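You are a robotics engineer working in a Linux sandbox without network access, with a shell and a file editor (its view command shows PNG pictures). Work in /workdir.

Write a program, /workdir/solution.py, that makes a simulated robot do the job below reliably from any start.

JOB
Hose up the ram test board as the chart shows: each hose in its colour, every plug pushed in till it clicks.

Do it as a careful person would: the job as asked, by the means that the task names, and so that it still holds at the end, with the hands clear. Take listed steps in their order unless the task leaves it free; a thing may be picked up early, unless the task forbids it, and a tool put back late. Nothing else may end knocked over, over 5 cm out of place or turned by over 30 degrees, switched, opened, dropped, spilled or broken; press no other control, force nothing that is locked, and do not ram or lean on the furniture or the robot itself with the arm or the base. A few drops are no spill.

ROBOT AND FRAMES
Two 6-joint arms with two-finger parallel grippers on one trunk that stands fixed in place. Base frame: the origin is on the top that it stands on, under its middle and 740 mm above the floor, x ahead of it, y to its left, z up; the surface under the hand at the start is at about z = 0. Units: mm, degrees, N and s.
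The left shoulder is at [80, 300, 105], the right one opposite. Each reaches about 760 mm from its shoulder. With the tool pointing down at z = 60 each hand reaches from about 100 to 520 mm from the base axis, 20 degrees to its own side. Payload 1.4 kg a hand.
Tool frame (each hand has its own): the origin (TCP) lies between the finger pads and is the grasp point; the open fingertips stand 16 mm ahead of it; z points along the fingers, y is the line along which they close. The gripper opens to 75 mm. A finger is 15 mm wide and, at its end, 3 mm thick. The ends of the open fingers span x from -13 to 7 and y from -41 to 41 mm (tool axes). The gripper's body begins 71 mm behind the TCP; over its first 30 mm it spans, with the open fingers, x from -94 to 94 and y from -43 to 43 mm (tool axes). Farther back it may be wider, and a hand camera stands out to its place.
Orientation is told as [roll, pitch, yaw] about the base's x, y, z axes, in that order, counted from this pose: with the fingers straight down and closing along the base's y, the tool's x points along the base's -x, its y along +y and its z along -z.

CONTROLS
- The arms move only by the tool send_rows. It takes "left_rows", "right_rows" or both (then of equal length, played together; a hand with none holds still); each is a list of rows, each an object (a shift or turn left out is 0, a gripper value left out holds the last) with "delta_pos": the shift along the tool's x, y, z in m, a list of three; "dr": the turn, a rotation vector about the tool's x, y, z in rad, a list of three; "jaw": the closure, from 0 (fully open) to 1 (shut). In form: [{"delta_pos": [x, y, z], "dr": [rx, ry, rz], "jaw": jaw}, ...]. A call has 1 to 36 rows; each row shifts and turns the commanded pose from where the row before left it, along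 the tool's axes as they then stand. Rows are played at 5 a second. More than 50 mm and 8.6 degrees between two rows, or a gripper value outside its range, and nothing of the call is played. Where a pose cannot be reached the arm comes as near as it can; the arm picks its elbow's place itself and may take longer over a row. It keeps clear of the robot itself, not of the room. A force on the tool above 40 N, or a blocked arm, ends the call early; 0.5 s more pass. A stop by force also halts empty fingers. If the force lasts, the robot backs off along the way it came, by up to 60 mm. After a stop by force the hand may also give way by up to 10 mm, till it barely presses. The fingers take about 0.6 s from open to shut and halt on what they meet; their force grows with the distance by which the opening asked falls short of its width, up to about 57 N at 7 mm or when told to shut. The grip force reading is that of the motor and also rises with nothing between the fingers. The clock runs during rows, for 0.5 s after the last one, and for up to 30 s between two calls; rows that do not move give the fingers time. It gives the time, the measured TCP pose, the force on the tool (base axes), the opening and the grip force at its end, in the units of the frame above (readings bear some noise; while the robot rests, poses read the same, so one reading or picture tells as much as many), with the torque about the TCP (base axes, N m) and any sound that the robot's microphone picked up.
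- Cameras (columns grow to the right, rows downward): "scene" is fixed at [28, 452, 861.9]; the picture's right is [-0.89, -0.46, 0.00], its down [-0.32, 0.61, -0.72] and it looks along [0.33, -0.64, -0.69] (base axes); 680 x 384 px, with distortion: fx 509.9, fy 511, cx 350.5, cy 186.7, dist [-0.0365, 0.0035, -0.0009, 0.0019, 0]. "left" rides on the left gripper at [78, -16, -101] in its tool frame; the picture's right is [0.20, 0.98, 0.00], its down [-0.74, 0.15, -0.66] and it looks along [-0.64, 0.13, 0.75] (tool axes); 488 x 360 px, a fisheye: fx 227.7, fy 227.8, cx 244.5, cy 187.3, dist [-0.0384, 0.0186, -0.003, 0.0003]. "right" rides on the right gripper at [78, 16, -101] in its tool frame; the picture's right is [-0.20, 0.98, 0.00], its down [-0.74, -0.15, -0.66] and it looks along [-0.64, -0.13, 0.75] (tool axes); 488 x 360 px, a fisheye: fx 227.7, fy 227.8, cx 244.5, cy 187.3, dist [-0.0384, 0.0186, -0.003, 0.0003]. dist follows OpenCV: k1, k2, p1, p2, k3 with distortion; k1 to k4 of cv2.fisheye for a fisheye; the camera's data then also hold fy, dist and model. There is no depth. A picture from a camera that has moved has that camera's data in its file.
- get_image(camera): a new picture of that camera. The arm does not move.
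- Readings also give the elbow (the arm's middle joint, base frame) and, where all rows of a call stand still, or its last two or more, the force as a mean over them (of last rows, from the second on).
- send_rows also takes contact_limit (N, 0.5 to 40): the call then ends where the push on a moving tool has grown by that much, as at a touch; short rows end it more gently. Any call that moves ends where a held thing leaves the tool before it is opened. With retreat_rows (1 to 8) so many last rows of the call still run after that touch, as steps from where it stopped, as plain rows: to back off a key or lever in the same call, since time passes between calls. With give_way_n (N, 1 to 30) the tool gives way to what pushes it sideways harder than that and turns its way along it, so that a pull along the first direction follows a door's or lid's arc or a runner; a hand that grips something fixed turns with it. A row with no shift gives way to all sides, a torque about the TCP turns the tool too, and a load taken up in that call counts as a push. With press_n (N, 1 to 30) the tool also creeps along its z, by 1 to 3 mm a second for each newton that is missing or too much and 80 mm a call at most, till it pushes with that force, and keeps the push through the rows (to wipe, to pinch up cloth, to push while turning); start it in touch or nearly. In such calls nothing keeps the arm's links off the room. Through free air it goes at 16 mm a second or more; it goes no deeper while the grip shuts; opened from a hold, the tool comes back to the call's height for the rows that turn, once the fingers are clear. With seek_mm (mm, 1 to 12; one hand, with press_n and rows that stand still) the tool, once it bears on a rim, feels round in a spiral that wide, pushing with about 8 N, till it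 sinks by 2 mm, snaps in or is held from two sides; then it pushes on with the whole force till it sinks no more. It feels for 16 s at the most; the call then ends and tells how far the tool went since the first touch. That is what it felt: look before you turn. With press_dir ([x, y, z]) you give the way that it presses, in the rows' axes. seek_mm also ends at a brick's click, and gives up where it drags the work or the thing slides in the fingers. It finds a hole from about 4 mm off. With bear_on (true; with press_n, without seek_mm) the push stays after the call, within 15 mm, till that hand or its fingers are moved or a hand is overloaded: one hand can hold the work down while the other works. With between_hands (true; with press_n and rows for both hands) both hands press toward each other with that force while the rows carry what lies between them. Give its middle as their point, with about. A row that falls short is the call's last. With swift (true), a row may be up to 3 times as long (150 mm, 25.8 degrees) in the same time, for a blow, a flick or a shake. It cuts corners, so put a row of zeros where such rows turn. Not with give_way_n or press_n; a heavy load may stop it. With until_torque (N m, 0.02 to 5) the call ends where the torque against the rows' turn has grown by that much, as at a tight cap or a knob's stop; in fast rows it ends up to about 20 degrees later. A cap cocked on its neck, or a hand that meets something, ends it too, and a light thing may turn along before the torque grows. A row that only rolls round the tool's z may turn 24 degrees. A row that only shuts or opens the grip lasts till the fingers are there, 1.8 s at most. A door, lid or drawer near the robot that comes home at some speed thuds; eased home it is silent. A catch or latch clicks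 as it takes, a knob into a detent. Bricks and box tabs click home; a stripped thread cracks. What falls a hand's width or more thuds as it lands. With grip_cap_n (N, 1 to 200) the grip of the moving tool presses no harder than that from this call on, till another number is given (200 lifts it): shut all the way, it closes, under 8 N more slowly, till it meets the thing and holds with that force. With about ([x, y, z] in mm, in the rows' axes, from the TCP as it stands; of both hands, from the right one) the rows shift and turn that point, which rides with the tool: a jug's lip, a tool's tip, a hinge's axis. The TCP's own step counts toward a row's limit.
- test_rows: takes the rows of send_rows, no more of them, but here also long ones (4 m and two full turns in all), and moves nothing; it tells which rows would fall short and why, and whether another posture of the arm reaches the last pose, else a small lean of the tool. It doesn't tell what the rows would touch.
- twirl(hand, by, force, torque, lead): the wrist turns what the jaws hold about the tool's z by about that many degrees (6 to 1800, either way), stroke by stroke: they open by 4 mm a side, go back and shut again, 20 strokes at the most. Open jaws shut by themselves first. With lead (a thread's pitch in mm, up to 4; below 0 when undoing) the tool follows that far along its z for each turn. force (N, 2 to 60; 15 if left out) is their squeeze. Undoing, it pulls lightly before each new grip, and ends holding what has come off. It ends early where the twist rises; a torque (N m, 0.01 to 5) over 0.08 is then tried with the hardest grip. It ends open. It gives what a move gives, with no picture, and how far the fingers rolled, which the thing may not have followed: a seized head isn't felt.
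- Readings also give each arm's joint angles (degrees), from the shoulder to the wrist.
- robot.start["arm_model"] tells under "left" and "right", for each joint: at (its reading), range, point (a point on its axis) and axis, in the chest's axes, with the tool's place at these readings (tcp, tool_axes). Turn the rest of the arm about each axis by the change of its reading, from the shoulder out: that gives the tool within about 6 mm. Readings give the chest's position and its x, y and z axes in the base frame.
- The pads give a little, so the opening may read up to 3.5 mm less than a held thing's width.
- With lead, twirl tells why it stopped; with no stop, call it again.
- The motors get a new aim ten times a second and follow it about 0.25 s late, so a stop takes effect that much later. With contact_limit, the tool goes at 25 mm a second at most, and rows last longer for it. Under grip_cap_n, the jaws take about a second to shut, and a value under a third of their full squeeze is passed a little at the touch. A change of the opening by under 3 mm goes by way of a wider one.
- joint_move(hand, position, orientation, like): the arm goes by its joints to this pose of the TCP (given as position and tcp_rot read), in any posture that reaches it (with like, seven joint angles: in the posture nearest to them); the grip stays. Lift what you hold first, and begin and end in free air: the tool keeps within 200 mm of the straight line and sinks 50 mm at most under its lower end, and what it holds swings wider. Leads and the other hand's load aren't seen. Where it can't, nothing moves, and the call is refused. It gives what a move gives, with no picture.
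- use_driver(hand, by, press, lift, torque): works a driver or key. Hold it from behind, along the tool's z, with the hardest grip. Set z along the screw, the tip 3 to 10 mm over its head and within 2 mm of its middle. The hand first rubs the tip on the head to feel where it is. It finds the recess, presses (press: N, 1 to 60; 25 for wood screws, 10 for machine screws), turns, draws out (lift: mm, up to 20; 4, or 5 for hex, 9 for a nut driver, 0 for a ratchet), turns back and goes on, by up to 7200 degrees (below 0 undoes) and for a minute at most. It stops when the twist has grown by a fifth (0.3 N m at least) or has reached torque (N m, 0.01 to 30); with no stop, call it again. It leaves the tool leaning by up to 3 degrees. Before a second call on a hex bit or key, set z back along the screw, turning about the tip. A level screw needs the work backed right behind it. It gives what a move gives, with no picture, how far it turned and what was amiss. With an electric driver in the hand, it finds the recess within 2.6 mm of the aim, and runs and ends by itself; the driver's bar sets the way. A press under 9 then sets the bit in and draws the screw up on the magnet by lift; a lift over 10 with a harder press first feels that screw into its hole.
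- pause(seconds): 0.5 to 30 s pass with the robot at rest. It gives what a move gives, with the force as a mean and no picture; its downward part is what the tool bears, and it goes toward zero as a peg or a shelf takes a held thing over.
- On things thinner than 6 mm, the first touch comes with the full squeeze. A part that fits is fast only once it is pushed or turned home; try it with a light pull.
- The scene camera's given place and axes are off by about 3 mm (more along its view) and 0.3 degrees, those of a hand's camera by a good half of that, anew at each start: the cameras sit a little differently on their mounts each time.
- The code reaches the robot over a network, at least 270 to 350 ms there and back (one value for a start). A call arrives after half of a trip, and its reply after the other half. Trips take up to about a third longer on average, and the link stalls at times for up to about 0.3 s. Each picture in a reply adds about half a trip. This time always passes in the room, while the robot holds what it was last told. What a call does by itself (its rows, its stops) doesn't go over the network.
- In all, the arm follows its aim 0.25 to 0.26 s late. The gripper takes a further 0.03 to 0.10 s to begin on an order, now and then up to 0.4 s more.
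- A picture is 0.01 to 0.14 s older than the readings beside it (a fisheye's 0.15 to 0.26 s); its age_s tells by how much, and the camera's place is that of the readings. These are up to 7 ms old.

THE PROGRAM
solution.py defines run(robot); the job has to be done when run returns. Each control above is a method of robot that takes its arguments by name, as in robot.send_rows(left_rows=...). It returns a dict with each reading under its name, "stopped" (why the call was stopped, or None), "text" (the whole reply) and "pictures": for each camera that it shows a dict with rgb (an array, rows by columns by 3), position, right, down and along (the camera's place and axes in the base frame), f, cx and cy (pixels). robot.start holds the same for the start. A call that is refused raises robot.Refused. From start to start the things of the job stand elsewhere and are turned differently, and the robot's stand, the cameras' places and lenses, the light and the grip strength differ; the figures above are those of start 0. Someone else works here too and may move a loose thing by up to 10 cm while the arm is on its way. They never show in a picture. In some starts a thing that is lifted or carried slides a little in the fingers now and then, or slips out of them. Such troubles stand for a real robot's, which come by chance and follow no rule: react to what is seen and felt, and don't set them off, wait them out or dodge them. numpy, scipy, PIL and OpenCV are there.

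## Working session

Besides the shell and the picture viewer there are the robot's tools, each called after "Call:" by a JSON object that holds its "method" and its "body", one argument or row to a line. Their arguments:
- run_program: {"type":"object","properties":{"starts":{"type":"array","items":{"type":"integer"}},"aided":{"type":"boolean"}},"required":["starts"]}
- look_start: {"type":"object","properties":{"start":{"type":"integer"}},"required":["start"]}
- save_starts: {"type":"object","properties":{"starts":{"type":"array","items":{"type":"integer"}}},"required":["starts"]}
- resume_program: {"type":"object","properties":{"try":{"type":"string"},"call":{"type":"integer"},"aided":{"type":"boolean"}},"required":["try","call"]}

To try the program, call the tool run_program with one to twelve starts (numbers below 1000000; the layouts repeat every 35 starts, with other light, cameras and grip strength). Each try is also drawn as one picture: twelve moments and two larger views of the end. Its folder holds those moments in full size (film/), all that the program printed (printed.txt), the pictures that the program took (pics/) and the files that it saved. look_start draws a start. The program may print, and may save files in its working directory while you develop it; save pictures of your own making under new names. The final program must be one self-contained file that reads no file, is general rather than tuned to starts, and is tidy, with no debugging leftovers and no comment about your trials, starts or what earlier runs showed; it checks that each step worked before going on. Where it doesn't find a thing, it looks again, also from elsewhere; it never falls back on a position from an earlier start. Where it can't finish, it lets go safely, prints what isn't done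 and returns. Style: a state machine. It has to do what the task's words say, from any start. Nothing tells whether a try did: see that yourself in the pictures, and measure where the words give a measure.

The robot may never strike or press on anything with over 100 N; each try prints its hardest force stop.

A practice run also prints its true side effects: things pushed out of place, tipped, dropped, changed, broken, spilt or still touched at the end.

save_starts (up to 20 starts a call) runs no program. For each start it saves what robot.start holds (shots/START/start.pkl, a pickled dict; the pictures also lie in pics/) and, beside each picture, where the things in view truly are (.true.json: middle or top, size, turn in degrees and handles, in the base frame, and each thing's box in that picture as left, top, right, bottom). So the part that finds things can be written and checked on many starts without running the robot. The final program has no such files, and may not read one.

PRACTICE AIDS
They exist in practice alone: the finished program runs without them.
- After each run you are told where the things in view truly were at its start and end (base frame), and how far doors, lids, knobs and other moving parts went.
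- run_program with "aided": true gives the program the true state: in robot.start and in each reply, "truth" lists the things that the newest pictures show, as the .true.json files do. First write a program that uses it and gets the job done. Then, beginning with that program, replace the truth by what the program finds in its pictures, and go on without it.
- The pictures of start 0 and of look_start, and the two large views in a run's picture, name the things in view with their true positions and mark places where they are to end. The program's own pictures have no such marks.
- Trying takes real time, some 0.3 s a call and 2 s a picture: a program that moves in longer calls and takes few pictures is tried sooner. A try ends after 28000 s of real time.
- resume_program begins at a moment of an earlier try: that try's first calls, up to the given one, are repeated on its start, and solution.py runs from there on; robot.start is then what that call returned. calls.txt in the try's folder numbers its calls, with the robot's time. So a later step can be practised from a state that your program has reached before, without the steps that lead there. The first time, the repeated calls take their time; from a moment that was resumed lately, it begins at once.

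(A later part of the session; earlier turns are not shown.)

```bash
cd /workdir; sed -n 1,300p lib/70_job.py
```

```text
# ---------------------------------------------------------------- the job

# Tries at a port: the plug's pitch, how wide to feel round and for how many rows.
TRIES = [(0, 9, 36), (0, 11, 72), (7, 13, 72), (-7, 13, 72)]
DIRECTIONS = sphere(300)
PATIENCE, TIME_ALLOWED = 50, 3600

# How a hose was seen to hang: its far plug's pose in the held plug's frame, and a cost for taking it at each heading.
Hung = namedtuple('Hung', 'plug costs')


def sharpness(cameras, points):
    """For level things at these points, how many pixels of each camera go to a millimetre at the least."""
    d = cameras[..., None, :3, 3] - points
    return 228 * d[..., 2] / dot(d, d)


class Job:
    """A state machine: each state is a method that returns the next one, or raises a Setback."""

    def __init__(self, robot):
        self.rig = Rig(robot)
        self.arms, self.survey, self.room = self.rig.arms, self.rig.survey, self.rig.room
        self.uncalibrated, self.hoses, self.checked = list(SIDE), list(HOSES), False
        self.seats = self.missing = None
        self.cells = self.unseen = self.chosen = self.hung = None
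        self.leads, self.retakes, self.setbacks = [], 0, 0

    def run(self):
        state, patience = self.decide, PATIENCE
        while patience and state and self.rig.state['t'] < TIME_ALLOWED:
            try:
                state = state()
            except (Setback, self.rig.robot.Refused) as trouble:
                print(f'{state.__name__}: {trouble}')
                state, patience, self.setbacks = self.decide, patience - 1, self.setbacks + 1
                if self.setbacks % 6 == 0:  # new grips may help where new tries do not
                    for arm in self.arms.values():
                        arm.sure = False
        self.finish()

    @property
    def colour(self):
        return self.hoses[0][0]

    def holders(self):
        return [hand for hand, arm in self.arms.items() if arm.grip is not None]

    def decide(self):
        """Chooses the next state from where the two plugs of the hose in work are."""
        held, anchor = self.holders(), self.room.anchor
        self.rig.dangling = held[0] if len(held) == 1 and not anchor else None
        self.rig.drift = self.hung = self.room.reached_for = None
        if self.cells is None:
            return self.find_board
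        if self.uncalibrated:
            return self.calibrate
        if not held and ('pop' in self.rig.sounds or not self.hoses and not self.checked):
            return self.check
        if not self.hoses:
            return None
        if anchor and held and self.holds_well(held[0]):
            return self.plug_second if self.reaches(held[0]) else self.lay_down
        if anchor:
            return self.retake if self.retakes and not held else self.unplug
        if not self.seats:
            return self.plan
        if len(held) < 2:
            return self.hand_over if held else self.search
        return self.plug_first if all(map(self.holds_well, held)) else self.let_go

    # ------------------------------------------------ getting to know the board and the arms

    def find_board(self):
        rig = self.rig
        for hand in SIDE:
            rig.rest(hand)
        for hand, y in (('left', -30), ('right', -200), ('left', -120), ('right', -60), ('right', -290), ('left', 90)):
            rig.rest(OTHER[hand])
            area = level_grid([340, y, PORT_HEIGHT], 120, 140, 20).reshape(-1, 3)
            tools, cameras = rig.viewpoints(hand, [340, y, PORT_HEIGHT], 260, 400)
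            cover = rig.shows(hand, cameras, area) * np.clip(5 * sharpness(cameras, area) - 1.4, 0, 1)
            if rig.view(hand, tools, -20 * cover.mean(1), reach=300).ports:
                self.room.board_found()
                x, y = self.survey.board()[:2, 3]
                self.cells = self.room.resting(level_grid([(x + 230) / 2, y, 0], (x + 370) / 2, 420, 28).reshape(-1, 3))
                self.unseen = self.likely()
                self.uncalibrated = [hand, OTHER[hand]]
                return self.decide
        raise Setback('the board is not in sight')

    def calibrate(self):
        """Looks at the ports from many postures, to learn where an arm truly is."""
        rig, hand, seen, counted = self.rig, self.uncalibrated[0], [], 0
        rig.rest(OTHER[hand])
        while counted < 8 and len(seen) < 14:
            ports = apply(self.survey.board(), PORT_POINTS)
            tools, cameras = rig.viewpoints(hand, ports, 170, 330)
            shown = (rig.shows(hand, cameras, ports) & (sharpness(cameras, ports) > 0.5)).sum(1)
            novelty = np.min([norm(inverse(hand, tools) - q) for q in seen] + [np.full(len(tools), 100)], 0)
            picture = rig.view(hand, tools, -np.minimum(shown, 8) - novelty / 15, 60 if counted < 2 else 16, shake=0.7)
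            seen.append(picture.q)
            counted += picture.ports > 0
            self.arms[hand].doubt = [25, 15, 8, 4, 0][min(counted, 4)]
        if counted < 4:
            raise Setback(f'the {hand} camera does not find the ports')
        self.uncalibrated.remove(hand)
        return self.decide

    def plan(self):
        """Settles which hose is next and how it goes in; a colour that was not found waits for its next turn."""
        colours = {self.colour} if self.holders() else {hose[0] for hose in self.hoses}
        self.hoses, self.seats = make_plan(self.rig, self.hoses, colours - {self.missing} or colours)
        return self.decide

    def seat(self, hand):
        """The seat that this hand's plug is meant for."""
        return self.seats[bool(self.room.anchor) or hand != self.seats[0].hand]

    def reaches(self, hand):
        return self.seat(hand).hand == hand

    def suiting(self, hand):
        """For each slant of grip, by how much it is worse than the best."""
        costs = self.seat(hand).costs.min(0) if self.reaches(hand) else SLANT_COSTS
        return costs - costs.min()

    def seatings(self, hand):
        """For each heading, the steps by which this hand would bring its plug home, and their cost."""
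        port, grips = self.seat(hand).port, self.arms[hand].grip[None]
        far_port, = {seat.port for seat in self.seats} - {port}
        costs = seat_costs(self.rig, hand, port, grips, 1.0)
        costs += leading_costs(self.room, port, far_port, port == self.seats[1].port)
        return seat_steps(self.room, port, grips)[:, 0], costs[:, 0]

    def holds_well(self, hand):
        """Whether a hand's grip suits its port; with each setback, less is asked of it."""
        arm, bearable = self.arms[hand], self.seat(hand).costs.min() + 4 + self.setbacks
        return arm.sure and 48 < slant_of(arm.grip) < 70 and (not self.reaches(hand) or self.seatings(hand)[1].min() < bearable)

    # ------------------------------------------------ finding and picking up a plug

    def likely(self):
        """How likely a loose plug that can be taken is in each cell of the table."""
        x, y, _ = apply(inv(self.survey.board()), self.cells).T
        clear = reduce(np.minimum, [norm((self.cells - FOOT[hand])[:, :2]) - 70 for hand in SIDE],
                       self.room.to_chart(self.cells) - 20) > 0
        return clear * np.where(np.abs(y) > 150, 1, 0.25) * np.interp(self.cells[:, 0], [0, 100, 380, 600], [0.3, 1, 1, 0.3])

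    def look_around(self):
        """Takes the picture that shows most of what is unseen, and notes the plugs in it."""
        rig, options = self.rig, []
        for hand in SIDE:
            tools, cameras = rig.viewpoints(hand, self.cells[self.unseen > 0.3 * self.unseen.max()], 220, 380)
            cover = rig.shows(hand, cameras, self.cells) & (sharpness(cameras, self.cells) > 0.52)
            cost = 4 * self.arms[hand].resting - cover @ self.unseen / 4
            options.append((rig.choose({hand: tools}, cost, limit=0.5, extra=8.0)[1], hand, tools, cost))
        _, hand, tools, cost = min(options, key=lambda option: option[0])
        rig.rest(OTHER[hand])
        picture = rig.view(hand, tools, cost)
        seen = (sharpness(picture.T, self.cells) > 0.48) & ~hidden(picture, self.cells, self.room)
        self.unseen *= np.where(seen, 0.1, 0.93)
        self.note(picture)

    def note(self, picture):
        """Adds the plugs that a picture shows to the leads."""
        middle = self.cells.mean(0)
        points = self.room.resting(level_grid(middle, *(self.cells.max(0) - middle)[:2] + 30, 2.5).reshape(-1, 3))
        points = points[sharpness(picture.T, points) > 0.35]
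        points = points[(self.room.to_chart(points) > 20) & (self.room.hard(points + 10 * UP) > 9)]
        on_table = self.room.hard(points * [1, 1, 0] + 17.5 * UP) > 12
        searches = [(colour, on_table, 0.55, 0) for colour in sorted({hose[0] for hose in self.hoses})]
        if self.setbacks:  # the hose may have fallen on the board, many of whose parts look like a black plug
            searches.append((self.colour, ~on_table, 0.76 if self.colour == 'black' else 0.58, 3))
        for colour, area, least, cost in searches:
            for score, plug in find_plugs([picture], colour, points[area], toward(np.arange(0, 360, 15)), 6, level=True):
                if score > least and not hidden(picture, along(plug, np.array([[10], [30], [55]])), self.room).any():
                    self.leads.append((colour, plug, cost + 12 * max(0.85 - score, 0) + 6 * clutter(picture, plug)))

    def forget(self, place, radius):
        """Drops the leads of the colour in work that lie near a place."""
        self.leads = [lead for lead in self.leads if lead[0] != self.colour or norm(along(lead[1], BITE) - place) > radius]

    def belongs(self, plug):
        """Whether a plug can be the free one of the hose in work."""
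        sleeve = along(plug, SLEEVE_MIDDLE)
        if any(norm(sleeve - along(self.room.seated(port), SLEEVE_MIDDLE)) < 20 for link in self.room.links for port in link):
            return False
        return not self.rig.dangling or self.room.hard(sleeve) > 12 and norm(sleeve - self.held()[:3, 3]) > 75

    def grasp(self, hand, plug):
        """The best approach to a lying plug, and its cost. Where there is no room, the hose behind the plug will do."""
        grips = [(slant, 0, min(cost, 14)) for slant, cost in zip(SLANTS, self.suiting(hand))]
        grips += [(slant, behind, cost + abs(abs(slant) - 90) / 20)
                  for slant in np.r_[70:125:8, -120:-55:8] for behind, cost in ((0, 12), (45, 18), (75, 21))]
        headings, slants, behind, cost = (a.flatten() for a in np.broadcast_arrays(HEADINGS[:, None], *np.transpose(grips)))
        steps = approaches(backed(plug, -behind[:, None]), headings, slants, *((9.5, 18.0) if plug[2, 2] < 0.35 else (7.0, 0.0)))
        cost += 8 * np.abs(steps[:, 2, 2, 1]) + 20 * np.maximum(steps[:, 2, 2, 2] + 0.3, 0)
        sunk = max((self.room.resting(along(plug, BITE)) - along(plug, BITE))[2], 0)
        raised = shifted(steps, np.outer([0, 0, 3], UP) + sunk * UP)
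        best, cost = self.rig.choose({hand: raised}, cost, limit=0.8, opening=30.0, alone=True)
        return None if best is None else shifted(steps[best], -2 * (behind[best] > 0) * UP), cost

    def search(self):
        """Looks over the table till a plug of the wanted colour shows that a hand can take."""
        options = [(cost + self.grasp(hand, plug)[1], hand, plug) for colour, plug, cost in self.leads
                   if colour == self.colour for hand in SIDE]
        cost, *self.chosen = min(options, key=lambda option: option[0], default=[np.inf])
        left_to_see = self.unseen.sum() / self.likely().sum()
        if cost < np.interp(left_to_see, [0.1, 0.15, 0.6], [99, 9, 4.5]):
            return self.pick
        if left_to_see < 0.1:
            self.leads, self.unseen, self.missing, self.seats = [], self.likely(), self.colour, None
            raise Setback(f'no {self.colour} plug is to be seen within reach')
        self.look_around()
        return self.search

    def inspect(self, hand, guess, radius):
        """The pose of a plug within that radius of the guess, from the first two views that agree on it, and those views."""
        rig, pictures, centre = self.rig, [], along(guess, SLEEVE_MIDDLE)
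        mine, other = self.arms[hand].shape(), self.arms[OTHER[hand]].shape()
        balls = np.vstack([other.centres, mine.centres[-2:]]), np.r_[other.radii, mine.radii[-2:]]
        good, fair, weight = (0.7, 0.58, 12) if self.colour == 'black' else (0.6, 0.5, 5)
        steps = np.arange(-radius, radius + 1, 2.6 + radius / 100)
        points = centre + np.stack(np.meshgrid(steps, steps, steps[np.abs(steps) < 90]), -1).reshape(-1, 3)
        points = points[(points[:, 2] > 0) & (norm(points - centre) < radius)]
        wanted = np.vstack([along(guess, np.array([[-15], [85]] * 5)), centre + 0.55 * radius * sphere(14)])
        hose, found = along(guess, np.array([[110], [140]])), []
        for _ in range(4):
            tools, cameras = rig.viewpoints(hand, centre, 160, 185 + 0.6 * radius, 8000)
            eyes = cameras[:, :3, 3]
            d = unit(eyes - centre)
            backdrop = centre - d * (centre[2] / np.maximum(d[:, 2:], 0.2))
            cost = 12 * np.maximum(np.abs(d @ guess[:3, 2]) - 0.5, 0) + 12 * np.maximum(0.45 - d[:, 2], 0)
            cost += weight * np.clip(1 - self.room.leeway(backdrop, eyes, balls) / (10 + 0.5 * radius), 0, 1)
            cost += 8 * (self.room.leeway(centre + 0 * eyes, eyes, balls, 12) < 1)
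            cost += 1.2 * (~rig.shows(hand, cameras, wanted)).sum(1)
            cost += 2.0 * (guess[2, 2] > 0.35) * (~rig.shows(hand, cameras, hose, fingers=True)).sum(1)
            cost += sum(25 * np.maximum(d @ unit(p.T[:3, 3] - centre) - 0.72, 0) for p in pictures) / max(len(pictures), 1)
            picture = rig.view(hand, tools, cost, shake=0.7)
            for pair in ([p, picture] for p in pictures if unit(p.T[:3, 3] - centre) @ unit(picture.T[:3, 3] - centre) < 0.94):
                found += [(score - norm(along(plug, SLEEVE_MIDDLE) - centre) / radius / 5, score, plug, pair) for score, plug
                          in find_plugs(pair, self.colour, points, DIRECTIONS[DIRECTIONS @ guess[:3, 2] > 0.65], 3)
                          if score > fair and self.belongs(plug)]
            pictures.append(picture)
            _, score, *best = max(found, key=lambda item: item[0], default=(0, 0))
            if score > good:
                break
        if not found:
            raise Setback(f'the {self.colour} plug is not where it was expected')
        return best

    def take(self, hand, plug, pictures, steps, opening):
        """Goes over a plug, makes sure that it is still there, and shuts the fingers on it."""
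        rig, arm = self.rig, self.arms[hand]
        rig.travel({hand: inverse(hand, steps[0])}, shake=0.7, opening=45.0)
        near, sleeve = rig.look(hand), along(plug, SLEEVE_MIDDLE)
        exact = refine([*pictures, near, near], self.colour, plug)
        if abs(exact[2, 2]) < 0.2 and abs((self.room.resting(sleeve) - sleeve)[2]) < 7:
            flat = plug_pose(self.room.resting(along(exact, SLEEVE_MIDDLE)), unit(exact[:3, 2] * [1, 1, 0]))
            exact = refine([near], self.colour, flat, level=True)
        by_hose = norm(steps[-1, :3, 3] - sleeve) > 30
        if score_of([near], self.colour, exact) < 0.5:
            if not by_hose:
                raise Setback(f'the {self.colour} plug has moved')
            exact = plug
        R = turn(np.degrees(np.cross(plug[:3, 2], exact[:3, 2])))
        hover, close, there = pose(R, along(exact, BITE) - R @ along(plug, BITE)) @ steps
        bias = arm.settle(close, opening=opening)
        arm.move(shifted(there, bias), pace=0.15, shake=0.3)
        grip = squeezed(inv(arm.tool()) @ exact)
        thinnest, thickest = (HOSE_GRIP, PLUG_GRIP) if by_hose else (PLUG_GRIP, MORE_THAN_PLUG)
        if not thinnest < arm.jaws(0) < thickest:
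            arm.jaws(opening)
            arm.move(close, hover, pace=0.5)
            raise Setback('the fingers did not shut on the plug alone')
        arm.grip, arm.sure = grip, not by_hose

    def pick(self):
        rig, (hand, guess) = self.rig, self.chosen
        self.forget(along(guess, BITE), 18)
        self.unseen = np.maximum(self.unseen, self.likely() * (norm(self.cells - guess[:3, 3]) < 100))
        rig.rest(OTHER[hand])
        plug, pictures = self.inspect(hand, guess, 45)
        steps, _ = self.grasp(hand, plug)
        if steps is None:
            raise Setback('the plug cannot be reached')
        self.take(hand, plug, pictures, steps, 27.0)
        self.forget(along(plug, HOSE_LENGTH + PLUG_LENGTH), 80)
        self.unseen = np.maximum(self.unseen, self.likely() * (norm(self.cells - along(plug, 150)) < 260))
        self.arms[hand].move(*steps[1::-1], pace=0.4)
        self.hoist(hand, along(plug, 130))
        return self.decide

    def high_poses(self, hand, count):
        """Random tool poses in which a hose would hang free from this hand, with the poses of its plug.

        Once it is known how the hose hangs, they keep the hand's tilt, and some are its present pose."""
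```

```bash
cd /workdir; sed -n 301,600p lib/70_job.py
```

```text
        now = forward(hand, self.arms[hand].goal())
        tools = pose(facing(spread(-150, 150, count), spread(-20, 85, count), spread(-100, 100, count)),
                     spread([50, -560, 200], [480, 420, 400], count))
        if self.rig.drift is not None:
            tools[:, :3, :3] = about(2, spread(-120, 120, count)) @ now[:3, :3]
            tools[:count // 500] = now
        tools = tools[slack(inverse(hand, tools)) > 7]
        plugs = tools @ self.arms[hand].grip
        return tools[plugs[:, 2, 0] < 0.05], plugs[plugs[:, 2, 0] < 0.05]

    def hoist(self, hand, place):
        """Lifts a hose over the place where it lies, so that its far end is dragged along its own line."""
        rig = self.rig
        tools, plugs = self.high_poses(hand, 60000)
        cost = norm(hanging(plugs)[0] - place - 30 * UP) / 30 + 2 * rig.detour(hand, tools)
        rig.dangling = hand
        best, _ = rig.choose({hand: tools}, cost)
        rig.dangling = None
        if best is not None:
            rig.travel({hand: inverse(hand, tools[best])})

    # ------------------------------------------------ getting both plugs into the hands

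    def held(self):
        """The pose of the plug that the hose hangs from."""
        return self.arms[self.rig.dangling].plug()

    def twist_cost(self, holder, plugs, headings):
        if not (self.holds_well(holder) and all(map(self.reaches, SIDE))):
            return 0.0
        seats = self.seat(holder), self.seat(OTHER[holder])
        near, far = (self.survey.port(seat.port) for seat in seats)
        finals = [HEADINGS[seat.costs.min(1).argmin()] for seat in seats]
        return (twist(plugs, headings, finals, heading(far - near)) / 130) ** 2

    def meeting(self, holder, grip, tilt, count=40000):
        """Joint angles for the holder and for the other hand, which is at the hanging plug with this grip."""
        rig, other = self.rig, OTHER[holder]
        tools, plugs = self.high_poses(holder, 2 * count)
        tips = hanging(plugs, rig.drift)[0]
        high = np.flatnonzero((tips[:, 2] > 40) & (tips[:, 2] < 170))
        if not len(high):
            raise Setback('the hose does not hang as it should')
        some, turns = RANDOM.choice(high, count), RANDOM.choice(len(HEADINGS), count)
        tools, plugs, tips = tools[some], plugs[some], tips[some]
        if self.hung:
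            others, cost = holding(plugs @ self.hung.plug, HEADINGS[turns], grip), self.hung.costs[turns]
        else:
            tilts = spread([-tilt, -tilt, 0], [tilt, tilt, 0], count)
            others = holding(pose(Rot.from_rotvec(tilts, degrees=True).as_matrix(), tips), HEADINGS[turns], grip)
            cost = norm(tilts) / 15 + 0.8 * np.cos(np.radians(HEADINGS[turns] - heading(leaning(plugs))))
        detour = rig.detour(holder, tools)
        cost = (cost + self.twist_cost(holder, plugs, heading(others[:, :3, 2])) + detour + 2 * (detour > 0.01)
                + 3 * (self.room.hard(tips * [1, 1, 0] + 60 * UP) < 55) + np.maximum(140 - self.room.soft(tips), 0) / 30
                + np.maximum(22 - slack(inverse(other, others)), 0) / 4 + ((norm(tips - FOOT[other]) - 300) / 120) ** 2
                + np.maximum(15 - slack(inverse(holder, tools)), 0) / 4 + np.maximum(140 - tools[:, 0, 3], 0) / 30
                + self.setbacks * spread(0, 0.3, count))
        best, _ = rig.choose({holder: np.stack([tools, tools], 1), other: np.stack([backed(others, HOVER), others], 1)},
                             cost, limit=0.8, extra=12.0, opening=45.0, reaching=True)
        if best is None:
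            raise Setback('there is no place where the hands can meet')
        return {holder: inverse(holder, tools[best]), other: inverse(other, others[best])}

    def approach(self, hand, plug, costs, opening):
        """The best approach to a plug that hangs or stands, given a cost for each heading and slant, and its cost."""
        steps = approaches(plug, HEADINGS[:, None], SLANTS, 7.0).reshape(-1, 3, 4, 4)
        costs = (costs + self.suiting(hand)).ravel() + self.rig.detour(hand, steps[:, 0]) / 2
        if self.rig.dangling:
            costs += self.twist_cost(self.rig.dangling, self.held(), heading(steps[:, 2, :3, 2]))
        best, cost = self.rig.choose({hand: steps}, costs, limit=0.85, opening=opening, reaching=True)
        return None if best is None else steps[best], cost

    def hand_over(self):
        """One hand lets the hose hang, and the other one takes its far plug. If that hangs badly, it is shown anew."""
        rig, holder, known = self.rig, self.rig.dangling, self.hung
        taker = OTHER[holder]
        slant = self.suiting(taker).argmin()
        goal = self.meeting(holder, grip_at(SLANTS[slant]), 0)[holder]
        if np.abs(goal - self.arms[holder].goal()).max() > 0.1:
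            rig.rest(taker)
            rig.travel({holder: goal})
            rig.pause(7)
        held = self.held()
        usual = hanging(held)[0]
        plug, pictures = self.inspect(taker, *((held @ known.plug, 50) if known else (pose(np.eye(3), usual), 150)))
        costs = bulge(taker, plug, trace(pictures, self.colour, plug))
        rig.drift = (plug[:3, 3] - usual) @ about(2, heading(leaning(held)))
        self.hung = Hung(inv(held) @ plug, costs[:, slant])
        steps, cost = self.approach(taker, plug, costs, 45.0)
        if cost > 7 and not known:
            return self.hand_over
        if cost > 14:
            raise Setback('the hanging plug cannot be reached')
        self.take(taker, plug, pictures, steps, 40.0)
        return self.decide

    def let_go(self):
        """A hand whose grip does not suit its port lets its plug hang from the other hand."""
        hand = min(SIDE, key=self.holds_well)
        arm = self.arms[hand]
        self.rig.travel(self.meeting(OTHER[hand], arm.grip, 45))
        self.seats, self.setbacks = None, self.setbacks + 1
        arm.jaws(45)
        arm.move(backed(arm.tool(), HOVER), pace=0.5)
        return self.decide

    # ------------------------------------------------ plugging in

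    def clicks(self, arm, plug, radius, rows):
        """One try at the port under the tip of this plug's pose; tells whether the plug clicked home."""
        aim = shifted(plug, arm.settle(shifted(plug, 7 * UP) @ inv(arm.grip)))
        before = len(self.rig.sounds)
        try:
            arm.feel(aim, radius, rows)
            aim = shifted(aim, (arm.plug() - plug)[:3, 3] * [1, 1, 0])
            for force, tilt in PUSHES:
                if 'snap' not in self.rig.sounds[before:]:
                    arm.push(aim, force, tilt)
        except Setback:
            if 'snap' not in self.rig.sounds[before:] and (arm.grip is None or not arm.sure):
                raise
        return 'snap' in self.rig.sounds[before:]

    def push_in(self, hand, home):
        """Brings the plug down into its port till it clicks, lets go and draws the hand back."""
        arm, port = self.arms[hand], self.seat(hand).port
        arm.move(shifted(home, 30 * UP), pace=0.6, shake=0.5)
        self.rig.look(hand)
        plug = pose(about(2, heading(home[:3, 2])), self.survey.port(port))
        for pitch, radius, rows in TRIES:
            if self.clicks(arm, plug @ pose(about(1, pitch), BITE * (UP - about(1, pitch) @ UP)), radius, rows):
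                break
            arm.move(shifted(arm.tool(), (PIN_LENGTH + 10) * UP), pace=0.3)
        else:
            arm.sure, arm.barred = False, np.vstack([arm.barred, inverse(hand, home)])
            arm.move(shifted(home, HIGH_OVER_PORT * UP), pace=0.6)
            raise Setback(f'the plug does not go into {port}')
        if self.room.anchor:
            self.room.links.append(self.hoses.pop(0)[1:])
            self.seats, self.missing, self.checked, self.retakes, self.setbacks = None, None, False, 0, 0
        self.room.anchor = None if self.room.anchor else port
        arm.jaws(26)
        arm.move(backed(arm.tool(), HOVER), pace=0.5)

    def stations(self, hand, grip, steps, costs, count=40000):
        """The best of these steps at a port, and joint angles at which the other hand holds the hose off this one."""
        waiter, tip = self.arms[OTHER[hand]], (steps[0, 2] @ grip)[:3, 3]
        waits = pose(facing(spread(-150, 150, count), spread(0, 85, count), spread(-90, 90, count)),
                     tip + spread([-220, -220, 80], [220, 220, 340], count))
        waits = waits[slack(inverse(waiter.hand, waits)) > 8]
        plugs, turns = waits @ waiter.grip, RANDOM.choice(np.flatnonzero(costs < costs.min() + 1.5), len(waits))
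        cost = (costs[turns] + 10 * tension(steps[turns, ::2] @ grip, plugs[:, None]).max(1) ** 2 - plugs[:, 2, 2]
                - dot(unit(plugs[:, :3, 3] - tip), toward(HEADINGS[turns])) + self.rig.detour(waiter.hand, waits))
        best, _ = self.rig.choose({hand: steps[turns, :3], waiter.hand: np.stack([waits] * 3, 1)}, cost, limit=1.0)
        if best is None:
            raise Setback('there is no place for both hands over the board')
        return steps[turns[best]], inverse(waiter.hand, waits[best])

    def plug_first(self):
        """Both hands carry the hose over the board, and one of them plugs in."""
        hand = self.seats[0].hand
        (high, _, home, _), wait = self.stations(hand, self.arms[hand].grip, *self.seatings(hand))
        self.rig.travel({hand: inverse(hand, high), OTHER[hand]: wait})
        self.push_in(hand, home)
        return self.decide

    def plug_second(self):
        hand, = self.holders()
        self.rig.rest(OTHER[hand])
        steps, costs = self.seatings(hand)
        best, cost = self.rig.choose({hand: steps[:, :3]}, costs + self.setbacks * spread(0, 0.3, len(costs)), limit=1.5)
        if cost > UNFIT:
            raise Setback('there is no way to the port')
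        high, _, home, _ = steps[best]
        self.rig.travel({hand: inverse(hand, high)})
        self.push_in(hand, home)
        return self.decide

    # ------------------------------------------------ when one plug is in, and the other one cannot follow at once

    def lay_down(self, count=3000):
        """Stands the free plug on the table, where the hand that reaches its port can take it."""
        rig, (hand,), spots = self.rig, self.holders(), []
        arm, anchor = self.arms[hand], self.room.seated(self.room.anchor)
        rig.rest(OTHER[hand])
        for bearing, (span, lean) in product(np.arange(0, 360, 12), ((165, 20), (215, 35))):
            plug = pose(about(2, bearing) @ about(1, lean), anchor[:3, 3] * [1, 1, 0] - span * toward(bearing) + 3 * UP)
            hose = spanned(plug, anchor)
            if self.room.hard(plug[:3, 3] + 40 * UP) > 35 and self.room.soft(hose[:9]).min() > 0:
                tilts = Rot.from_rotvec(spread([-25, -30, 0], [25, 30, 0], count), degrees=True)
                tools = holding(plug @ pose(tilts.as_matrix(), np.zeros(3)), spread(-180, 180, count), arm.grip)
                best, cost = rig.choose({hand: np.stack([shifted(tools, 70 * UP), shifted(tools, 4 * UP)], 1)},
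                                        np.degrees(tilts.magnitude()) / 12, limit=0.85)
                if best is not None:
                    steps = approaches(plug, HEADINGS, SLANTS[2], 7.0)
                    cost += rig.choose({OTHER[hand]: steps}, bulge(OTHER[hand], plug, hose)[:, 2], alone=True)[1]
                    spots.append((cost, tools[best], plug))
        cost, tool, plug = min(spots, key=lambda spot: spot[0], default=(np.inf, None, None))
        if cost == np.inf:
            raise Setback('there is no place to put the plug down')
        rig.travel({hand: inverse(hand, shifted(tool, 70 * UP))})
        arm.move(tool, pace=0.4)
        self.chosen, self.retakes = (OTHER[hand], plug), 3
        arm.jaws(40)
        arm.move(backed(tool, HOVER), pace=0.4)
        return self.decide

    def take_standing(self, hand, guess, radius):
        """Takes a plug that stands on the table or in a port; returns the pose that has it drawn up along its axis."""
        plug, pictures = self.inspect(hand, guess, radius)
        steps, _ = self.approach(hand, plug, bulge(hand, plug, trace(pictures, self.colour, plug)), 32.0)
        if steps is None:
            raise Setback('the plug cannot be reached')
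        self.take(hand, plug, pictures, steps, 32.0)
        return shifted(steps[-1], HIGH_OVER_PORT * plug[:3, 2])

    def retake(self):
        hand, guess = self.chosen
        self.retakes -= 1
        self.rig.rest(OTHER[hand])
        self.arms[hand].move(self.take_standing(hand, guess, 70), pace=0.4)
        return self.decide

    def unplug(self):
        """Draws the plug that is in out again, so that the hose can be begun anew."""
        rig, room, grips = self.rig, self.room, grip_at(SLANTS[2:3])
        port = room.reached_for = room.anchor
        self.hoses, self.seats = make_plan(rig, self.hoses, {self.colour})
        costs = {hand: seat_costs(rig, hand, port, grips)[:, 0] for hand in SIDE if hand not in self.holders()}
        hand = min(costs, key=lambda hand: costs[hand].min())
        rig.rest(hand if self.holders() else OTHER[hand])
        if self.holders():
            rig.travel({OTHER[hand]: self.stations(hand, grips[0], seat_steps(room, port, grips)[:, 0], costs[hand])[1]})
        high = self.take_standing(hand, pose(np.eye(3), room.seated(port)[:3, 3]), 20)
        room.anchor, self.retakes, before = None, 0, rig.sounds
        self.arms[hand].move(high, pace=0.2)
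        rig.sounds = before
        if self.holders() == [hand]:
            self.hoist(hand, high[:3, 3])
        return self.decide

    # ------------------------------------------------ the end

    def check(self):
        """Looks at the board from several sides; a hose that has left one of its ports bare is to be done again."""
        rig, room, bare = self.rig, self.room, set()
        ports, seen, eyes = apply(self.survey.board(), PORT_POINTS), np.zeros(len(PORTS)), []
        for hand in sorted([*SIDE] * 2, key=lambda hand: (self.arms[hand].resting, hand)):
            rig.rest(OTHER[hand])
            tools, cameras = rig.viewpoints(hand, ports, 200, 340)
            cost = sum(np.maximum(2 - norm(cameras[:, :3, 3] - eye) / 75, 0) for eye in eyes)
            cost -= (rig.shows(hand, cameras, ports) & (sharpness(cameras, ports) > 0.55)) @ (~room.free / (1 + seen))
            picture = rig.view(hand, tools, cost)
            shown = (sharpness(picture.T, ports) > 0.5) & ~hidden(picture, ports + 40 * UP, room)
            bare |= {name for name, port, good in zip(PORTS, ports, shown) if good and is_bare(picture, port)}
            seen, eyes = seen + shown, eyes + [picture.T[:3, 3]]
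        rig.sounds, self.checked = '', True
        undone = [hose for hose in HOSES if hose[1:] in room.links and bare & set(hose[1:])]
        if room.anchor in bare:
            room.anchor = None
        if undone and not room.anchor:
            room.links.remove(undone[0][1:])
            room.anchor = min(set(undone[0][1:]) - bare, default=None)
            self.hoses, self.seats, self.unseen = undone[:1] + self.hoses, None, self.likely()
            raise Setback(f'the {self.colour} hose has come out')
        return self.decide

    def finish(self):
        """Lowers and lets go of whatever is still held, takes both hands away from the work and tells what is left."""
        rig = self.rig
        for hand in self.holders():
            arm = self.arms[hand]
            lower = shifted(arm.tool(), -np.outer(np.arange(0, 300, 10), UP))
            clear = rig.crowding({hand: inverse(hand, lower)}, alone=True) < 0.8
            with suppress(Setback, rig.robot.Refused):
                arm.move(lower[max(np.argmin(np.r_[clear, False]) - 1, 0)], pace=0.5)
            with suppress(Setback, rig.robot.Refused):
                arm.jaws(45)
        rig.dangling = None
        for hand in [*SIDE] * 3:
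            with suppress(Setback, rig.robot.Refused):
                rig.rest(hand)
        for colour, *ports in self.hoses:
            print(f'Not done: the {colour} hose from {ports[0]} to {ports[1]}')
```

```bash
cd /workdir; cat q48.py; echo ------; cat q43.py; echo -----; cat q44.py; echo ----; cat ed.py; cat mk_all.sh; echo; cat snap.py; cat st.py; cat st2.py
```

```text
from q44 import *
import re
S=np.minimum(np.arange(21),np.arange(21)[::-1])*HOSE_LENGTH/20
def squash(room,hand,tools):
    if not room.links: return np.zeros(tools.shape[:-2])
    b=hand_balls(hand,13.5); pts=np.concatenate([arch(*map(room.survey.port,l))[:,:3] for l in room.links])
    d=ball_distance(apply(inv(tools),pts),b[:,:3],b[:,3])
    return np.maximum(8-d,0)@np.tile(1/(12+S**2/100),len(room.links))
if __name__=='__main__':
  for d in sorted(glob.glob('runs/018_start*')):
    st=int(d.split('start')[1]); links=[]; rig=rig_for(board_of(st),links); out=[]; last=None
    for l in open(d+'/log.txt'):
        m=re.search(r'PORT (\w+) (\w+) hd (-?\d+) slant (\d+)',l)
        if m: cur=m
        if 'snap' in l and 'push' in l:
            T=pose(about(2,float(cur[3])),rig.room.seated(cur[1])[:3,3])@inv(grip_at(float(cur[4]))); s=squash(rig.room,cur[2],T)
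            if s>0.02: out.append(f'{cur[1]} {cur[2][0]}{cur[3]} {s:.2f}')
            if last: links.append((last,cur[1])); last=None
            else: last=cur[1]
    print(st,out)
------
from dev import *
import time
class Rb:
    class Refused(Exception): pass
    start=pickle.load(open('/workdir/shots/0/start.pkl','rb'))
for B in [(385,30),(235,-120),(235,-170),(235,-20),(285,-170),(385,-270),(385,-220),(335,-220),(385,-70),(385,-120),(335,-120),(335,-170)]:
    rig=Rig(Rb); rig.survey.x[:2]=B; rig.room.board_found()
    for a in rig.arms.values(): a.doubt=0
    hoses=list(HOSES); t=time.time(); print(B)
    while hoses:
        hoses,seats=make_plan(rig,hoses,{h[0] for h in hoses}); s=''
        for k,seat in enumerate(seats):
            i,j=np.unravel_index(seat.costs.argmin(),seat.costs.shape); st=seat_steps(rig.room,seat.port,grip_at(SLANTS))[i,j]; sh=arm_shape(seat.hand,inverse(seat.hand,st),20.)
            soft=(rig.room.soft(sh.centres[:,:-2])-sh.radii[:-2]); 
            s+=f'{seat.hand:5} {seat.port:5} hd {HEADINGS[i]:4.0f} sl {SLANTS[j]:.0f} c {seat.costs.min():4.1f} phi {wrap(HEADINGS[i]-heading(rig.survey.port(seats[1-k].port)-rig.survey.port(seat.port))):4.0f} soft {soft.min():4.0f}@{soft.min(0).argmin():2d} | '
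        print('   ',s); rig.room.links=rig.room.links+[hoses.pop(0)[1:]]
    print('   ',round(time.time()-t,1))
-----
from dev import *
class Rb:
    class Refused(Exception): pass
    start=pickle.load(open('/workdir/shots/0/start.pkl','rb'))
def rig_for(B,links):
    rig=Rig(Rb); rig.survey.x[:2]=B; rig.room.board_found(); rig.room.links=links
    for a in rig.arms.values(): a.doubt=0
    return rig
def terms(rig,hand,port,hd,sl,op=20.):
    g=grip_at(np.array([sl])); st=seat_steps(rig.room,port,g)[list(HEADINGS).index(hd),0]; q=inverse(hand,st); sh=arm_shape(hand,q,op)
    hard=rig.room.hard(sh.centres[:,:-2])-sh.radii[:-2]; soft=rig.room.soft(sh.centres[:,:-2])-sh.radii[:-2]; pr=q[2]+18*bending(hand,q[2],g[0])
    print(hand,port,hd,sl,'hard',(1-hard/sh.room[:-2]).max(1),hard.argmin(1),'soft',soft.min(1),'cramp',cramp(hand,q,sh),'press',cramp(hand,pr,arm_shape(hand,pr,13.)).round(2),q[2].round(),pr.round())
if __name__=='__main__':
    rig=rig_for((230,-120),[('OUT','P'),('TAIL2','A2')])
    for sl in (55.,57.5,58.,58.5,61.): 
        for op in (20.,13.5): terms(rig,'left','B2',-75.,sl,op)
    c=seat_costs(rig,'left','B2',grip_at(SLANTS)); print(np.c_[HEADINGS,c][c.min(1)<50])
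    rig=rig_for((242,-22),[('OUT','P'),('TAIL2','A2'),('TAIL1','A1')])
    c=seat_costs(rig,'right','B1',grip_at(SLANTS)); print(np.c_[HEADINGS,c][c.min(1)<50])
    for op in (20.,13.5): terms(rig,'right','B1',100.,61.,op)
----
def sub(path, old, new, count=1):
    path='/workdir/'+path; s=open(path).read(); assert old in s, (path, old); open(path,'w').write(s.replace(old,new,count))
def swap(path, start, end, new):
    path='/workdir/'+path; s=open(path).read(); a=s.index(start); b=s.index(end,a) if end else len(s); open(path,'w').write(s[:a]+new+s[b:])
#!/bin/bash
cd /workdir; echo "$@" | tr ' ' '\n' | OMP_NUM_THREADS=1 OPENBLAS_NUM_THREADS=1 xargs -P2 -I{} sh -c 'python3 mock.py {} > /tmp/mock{}.out 2>&1'
for s in "$@"; do echo "$s: $(grep -h 'hoses known' /tmp/mock$s.out) $(grep -E 'STATE' /tmp/mock_start$s/log.txt | grep -v -E 'calibrate|find_board' | awk '{print $4}' | sed 's/hand_over/H/;s/pick/p/;s/plug_first/1/;s/plug_second/2/;s/let_go/LG/;s/lay_down/LD/;s/finish/F/;s/unplug/UP/;s/retake/RT/;s/check/C/' | tr -d '\n') $(tail -1 /tmp/mock_start$s/log.txt)"; grep SETBACK /tmp/mock_start$s/log.txt | cut -d' ' -f5- | cut -c1-110| sort | uniq -c; done

from dev import *
class Rb:
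    class Refused(Exception): pass
    start=pickle.load(open('/workdir/shots/0/start.pkl','rb'))
def snap(run,start,n):
    name,D,t,truth=pickle.load(open(f'{rundir(run,start)}/snap_{n}.pkl','rb')); job=Job(Rb)
    for k,o in dict(job=job,rig=job.rig,survey=job.survey,room=job.room,left=job.arms['left'],right=job.arms['right']).items(): o.__dict__.update(D[k])
    job.seats=job.seats and [Seat(*s) for s in job.seats]; job.hung=job.hung and Hung(*job.hung)
    FOOT.update({h:job.survey.foot(h,job.survey.x) for h in SIDE}); job.truth=truth
    return job
import re,glob,sys,collections
run=sys.argv[1]
for d in sorted(glob.glob(f'/workdir/runs/{run}_start*')):
    L=open(d+'/log.txt').read().split('\n'); out=[]; cur=None
    for l in L:
        m=re.search(r'PORT (\w+) (\w+) hd (-?\d+) slant (\d+) hover \[(.*?)\]',l)
        if m:
            soft=re.search(r'soft (-?\d+)@(\d+)',l); hard=re.search(r'hard (-?\d+)@(\d+)',l)
            if cur and cur[0]==m[1] and not cur[3]: cur[2]+='|'
            else: cur=[m[1],f'{m[2][0]}{m[3]}'+(f' s{soft[1]}@{soft[2]}' if soft and int(soft[1])<-8 else '')+(f' h{hard[1]}@{hard[2]}' if hard and int(hard[1])<6 else ''),'',False]; out.append(cur)
        m=re.search(r'push (\d+)',l)
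        if m: cur[2]+='.' if m[1]=='14' else ':'; cur[3]='snap' in l
    print(d.split('_')[-1],'; '.join(f'{a} {b} {c}' for a,b,c,_ in out))
print()
for d in sorted(glob.glob(f'/workdir/runs/{run}_start*')):
    L=open(d+'/log.txt').read().split('\n'); out=[]; st=''
    for l in L:
        m=re.search(r'STATE (\w+)',l)
        if m: prev,st=st,m[1]
        if st=='hand_over':
            m=re.search(r'found .* tilt (\d+) yaw',l)
            if m: out.append(('LG' if prev=='let_go' else '')+'t'+m[1])
            m=re.search(r'clear (-?\d+) bulge (\d+)',l)
            if m: out[-1]+=f' b{m[2]}'
            m=re.search(r'exact \[.*?\] ([\d.]+)',l)
            if m and float(m[1])>7: out[-1]+=f' R{m[1]}'
            if 'SETBACK' in l: out.append('X')
    print(d.split('_')[-1],'; '.join(out))
import re,glob,sys,numpy as np
np.set_printoptions(precision=1,suppress=True,linewidth=200)
R=[]
for run in sys.argv[1:]:
  for d in sorted(glob.glob(f'/workdir/runs/{run}_start*')):
    n=0
    for l in open(d+'/log.txt'):
        m=re.search(r'STATE (\w+)',l)
        if m: st=m[1]; n=0
        m=re.search(r'PORT (\w+) (\w+) hd (-?\d+) slant (\d+) hover \[(.*?)\].*?truth \[(.*?)\] z [\d.]+ tilt (\d+)',l)
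        if m:
            n+=1
            if n==1: cur=(m[1],m[2],int(m[3]),np.array(m[5].split(),float),np.array(m[6].split(),float),int(m[7]))
        m=re.search(r'push \d+ \[(.*?)\].*snap',l)
        if m: R.append((*cur,np.array(m[1].split(),float),n,st,d[-2:]))
S=np.array([r[6] for r in R]); T=np.array([r[4] for r in R]); print(len(R),'snap mean',S.mean(0),'std',S.std(0),'truth',T.mean(0),T.std(0))
for h in ('left','right'):
    for lo,hi in ((-180,-50),(-50,40),(40,180)):
        k=[i for i,r in enumerate(R) if r[1]==h and lo<=r[2]<hi]
        if k: print(h,lo,hi,len(k),'snap',S[k].mean(0),S[k].std(0),'truth',T[k].mean(0),T[k].std(0),'tries',np.mean([R[i][7] for i in k]).round(2),'tilt',np.mean([R[i][5] for i in k]).round(1))
for r in R:
    if r[7]>1 or np.hypot(*r[6][:2])>4.5: print(*r)
```

```bash
cd /workdir; cat mock.py mock_extra.py | head -220; cat q45.py q46.py
```

```text
"""Kinematic mock: no pictures, the survey learns the true board at once."""
import sys,os,pickle,json,glob,runpy,numpy as np
st=int(sys.argv[1]); os.makedirs(f'/tmp/mock_start{st}',exist_ok=True); os.chdir(f'/tmp/mock_start{st}')
if os.path.exists('log.txt'): os.remove('log.txt')
G={}; exec(compile(open("/workdir/solution.py").read(),"/workdir/solution.py","exec"),G); globals().update({k:v for k,v in G.items() if not k.startswith('__')})
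BOARDS={**{k:(230,-120) for k in(7,34)},28:(228,-166),29:(242,-22),8:(284,-169),26:(284,-169),0:(385,-270),30:(385,-270),6:(385,-215),33:(385,-215),18:(340,-226),**{k:(383,-70) for k in(4,21,24,32)},31:(380,-120),**{k:(338,-122) for k in(16,17,25)},1:(336,-166)}
B=BOARDS.get(st%35,(385,30))
class Mock:
    class Refused(Exception): pass
    def __init__(s):
        s.start=pickle.load(open(f'/workdir/shots/{st%35}/start.pkl','rb')); s.t=0
        s.start['truth']=list({(t['name'],tuple(t['centre'])):t for f in glob.glob(f'/workdir/shots/{st%35}/pics/*.true.json') for t in json.load(open(f))['things']}.values())
        s.T={h:forward(h,np.delete(s.start[h+'_joint angles'],2)) for h in SIDE}; s.o={h:75 for h in SIDE}
        s.M={h:inv(s.T[h])@Picture(s.start['pictures'][h]).T for h in SIDE}
    def rep(s):
        r=dict(s.start,t=round(s.t,1),stopped=None,text='',pictures={})
        for h in SIDE: r[h+'_joint angles']=np.insert(inverse(h,s.T[h]),2,0).tolist(); r[h+'_opening']=s.o[h]; r[h+'_position']=s.T[h][:3,3].tolist()
        return r
    def send_rows(s,**kw):
        for h in SIDE:
            rows=kw.get(h+'_rows',[]); assert len(rows)<=36
            for r in rows:
                d=np.array(r.get('delta_pos',[0,0,0]))*1000; a=np.degrees(r.get('dr',[0,0,0])); assert norm(d)<50 and norm(a)<8.6,(d,a)
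                s.T[h]=nudged(s.T[h],np.r_[a,d])
                if slack(inverse(h,s.T[h]))<-2: log('LIMIT',h,inverse(h,s.T[h]))
                if 'jaw' in r: assert 0<=r['jaw']<=1; s.o[h]=max(75*(1-r['jaw']),13.5)
            n=len(rows) or locals().get('n',0)
        s.t+=.8+.2*n; r=s.rep()
        fault(s,r)
        if sys._getframe(5).f_code.co_name=='push' or sys._getframe(4).f_code.co_name=='push': r['heard']='snap'
        return r
    def joint_move(s,**kw): s.t+=1; return s.rep()
    def pause(s,seconds): s.t+=seconds; return s.rep()
    def get_image(s,camera):
        p=dict(s.start['pictures'][camera]); s.t+=.4
        if camera in SIDE:
            T=s.T[camera]@s.M[camera]; p.update(position=T[:3,3],right=T[:3,0],down=T[:3,1],along=T[:3,2],rgb=p['rgb']*0+100)
        return dict(stopped=None,pictures={camera:p},truth=s.start['truth'])
def learn(self,hand,q,picture,free,reach):
    picture.T=self.camera(hand,q,self.x); uv=picture.project(PORT_POINTS[free]+[*B,0]); n=int(((uv[:,1]>5)&(uv[:,1]<150)&(abs(uv[:,0]-244)<190)).sum())
    if n<(7 if reach>100 else 3): return 0
    self.x[:2]=B; return n
Survey.wobble=0; Survey.learn=learn
if os.path.exists('/workdir/mock_extra.py'): exec(open('/workdir/mock_extra.py').read())
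m=Mock(); run(m); print('mock ok',st,round(m.t))
# oracle world for the kinematic mock
W={'loose':[], 'free':None}
for t in {tuple(t['centre']):t for t in Mock().start['truth'] if t['name'].endswith('air hose')}.values():
    c=np.array(t['corners'],float); i,j=np.unravel_index(norm(c[:,None]-c).argmax(),(4,4)); ax=unit((c[j]-c[i])*[1,1,0])
    if not any(h[0]==t['name'].split()[0] and norm(h[1][0][:3,3]+h[1][1][:3,3]-c[i]-c[j])<25 for h in W['loose']):
        W['loose'].append((t['name'].split()[0],[plug_pose(c[i]*[1,1,0]+7.5*UP-11*ax,ax),plug_pose(c[j]*[1,1,0]+7.5*UP+11*ax,-ax)]))
def world(colour):
    J=G['JOB']; out=[p for c,ps in W['loose'] if c==colour for p in ps]
    if J.rig.dangling: a=J.arms[J.rig.dangling]; out.append(pose(np.eye(3),hanging(a.tool()@a.grip,np.array([30,-45,15]))[0]))
    if J.room.reached_for: out.append(pose(np.eye(3),J.room.seated(J.room.anchor)[:3,3]))
    if W['free'] is not None and colour==J.colour: out.append(W['free'])
    return out
def find_plugs(pictures,colour,points,axes,count,level=False):
    return [(0.9,p) for p in world(colour) if len(points) and norm((points-along(p,31))[:,:2 if len(pictures)==1 else 3]).min()<6]
G['find_plugs']=find_plugs; G['_refine']=lambda pictures,colour,plug,level=False: plug; G['score_of']=lambda *a: 0.9; G['clutter']=lambda *a: 0
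_t=G['_take']
def _take(self,hand,plug,*a):
    _t(self,hand,plug,*a); W['loose']=[h for h in W['loose'] if min(norm(p[:3,3]-plug[:3,3]) for p in h[1])>1]; W['free']=None
G['_take']=_take
_ld=Job.lay_down
def lay_down(self):
    r=_ld(self); W['free']=self.chosen[1]; return r
Job.lay_down=lay_down
G['_trace']=lambda pictures,colour,plug: along(plug,np.linspace(42,154,25)[:,None])+np.linspace(0,1,25)[:,None]**2*np.random.normal(0,12,3)
FAULT=os.environ.get('FAULT',''); W['n']=0; W['bare']=set()
def fault(s,r):
    J=G['JOB']; tag=G['TAG'][0]
    for h in SIDE:
        if tag=='pick' and s.o[h]==13.5 and J.arms[h].grip is None and min(norm(along(p,29)-s.T[h][:3,3]) for p in world(J.colour))>30: s.o[h]=r[h+'_opening']=4.6
    if tag=='plug_second' and J.holders() and len(J.room.links)==2 and not W['n']:
        h=J.holders()[0]
        if FAULT=='slip': W['n']=1; s.o[h]=r[h+'_opening']=0
        if FAULT=='slide': W['n']=1; s.o[h]=r[h+'_opening']=4.6
        if FAULT=='pop': W['n']=1; r['heard']='pop'; W['bare']={J.room.links[0][0]}
def _is_bare(picture,port):
    J=G['JOB']; i=norm(apply(J.survey.board(),PORT_POINTS)-port).argmin(); name=list(PORTS)[i]
    if J.room.free[i]: W['bare'].discard(name)
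    return J.room.free[i] or name in W['bare']
G['_is_bare']=_is_bare
_up=Job.unplug
def unplug(self): W['bare']=set(); return _up(self)
Job.unplug=unplug
G['shares']=lambda rgb:None; G['pickle']=type('P',(),{'dump':staticmethod(lambda *a:None)}); G['PATIENCE']=5
if len(W['loose'])!=5: print('hoses known',[h[0] for h in W['loose']])
from q44 import *
import json,glob,sys
BOARDS={**{k:(230,-120) for k in(7,34)},28:(228,-166),29:(242,-22),8:(284,-169),26:(284,-169),0:(385,-270),30:(385,-270),6:(385,-215),33:(385,-215),18:(340,-226),**{k:(383,-70) for k in(4,21,24,32)},31:(380,-120),**{k:(338,-122) for k in(16,17,25)},1:(336,-166)}
def hoses_of(st):
    tr=list({(t['name'],tuple(t['centre'])):t for f in glob.glob(f'/workdir/shots/{st}/pics/*.true.json') for t in json.load(open(f))['things']}.values()); out=[]
    for t in tr:
        if not t['name'].endswith('air hose'): continue
        c=np.array(t['corners'],float); i,j=np.unravel_index(norm(c[:,None]-c).argmax(),(4,4)); ax=unit((c[j]-c[i])*[1,1,0])
        if not any(h[0]==t['name'].split()[0] and norm(h[1][0][:3,3]+h[1][1][:3,3]-c[i]-c[j])<25 for h in out):
            out.append((t['name'].split()[0],[plug_pose(c[i]*[1,1,0]+7.5*UP-11*ax,ax),plug_pose(c[j]*[1,1,0]+7.5*UP+11*ax,-ax)]))
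    return out
def job_for(st):
    job=Job(Rb); job.survey.x[:2]=BOARDS.get(st,(385,30)); job.room.board_found()
    for a in job.arms.values(): a.doubt=0
    job.suiting=lambda hand: SLANT_COSTS
    return job
if __name__=='__main__':
  for st in range(35):
    if st==22: continue
    job=job_for(st); hs=hoses_of(st); s=f'{st:2d} n={len(hs)}'
    for col,ps in hs:
        cs=[min(job.grasp(h,p)[1] for h in SIDE) for p in ps]
        s+=f' | {col[:3]} '+' '.join(f'{c:4.0f}' for c in cs)
        if min(cs)>22: s+=f' !!{[along(p,21)[:2].round().tolist() for p in ps]}'
    print(s,flush=True)
from q45 import *
for st in range(35):
    if st==22: continue
    job=job_for(st)
    for col,ps in hoses_of(st):
        if min(job.grasp(h,p)[1] for h in SIDE for p in ps)>14.5:
            for p in ps: print(st,col,along(p,21)[:2].round(),[f'{min(job.grasp(h,backed(p,-s))[1] for h in SIDE):.0f}' for s in (0,25,40,55,70,90)])
```

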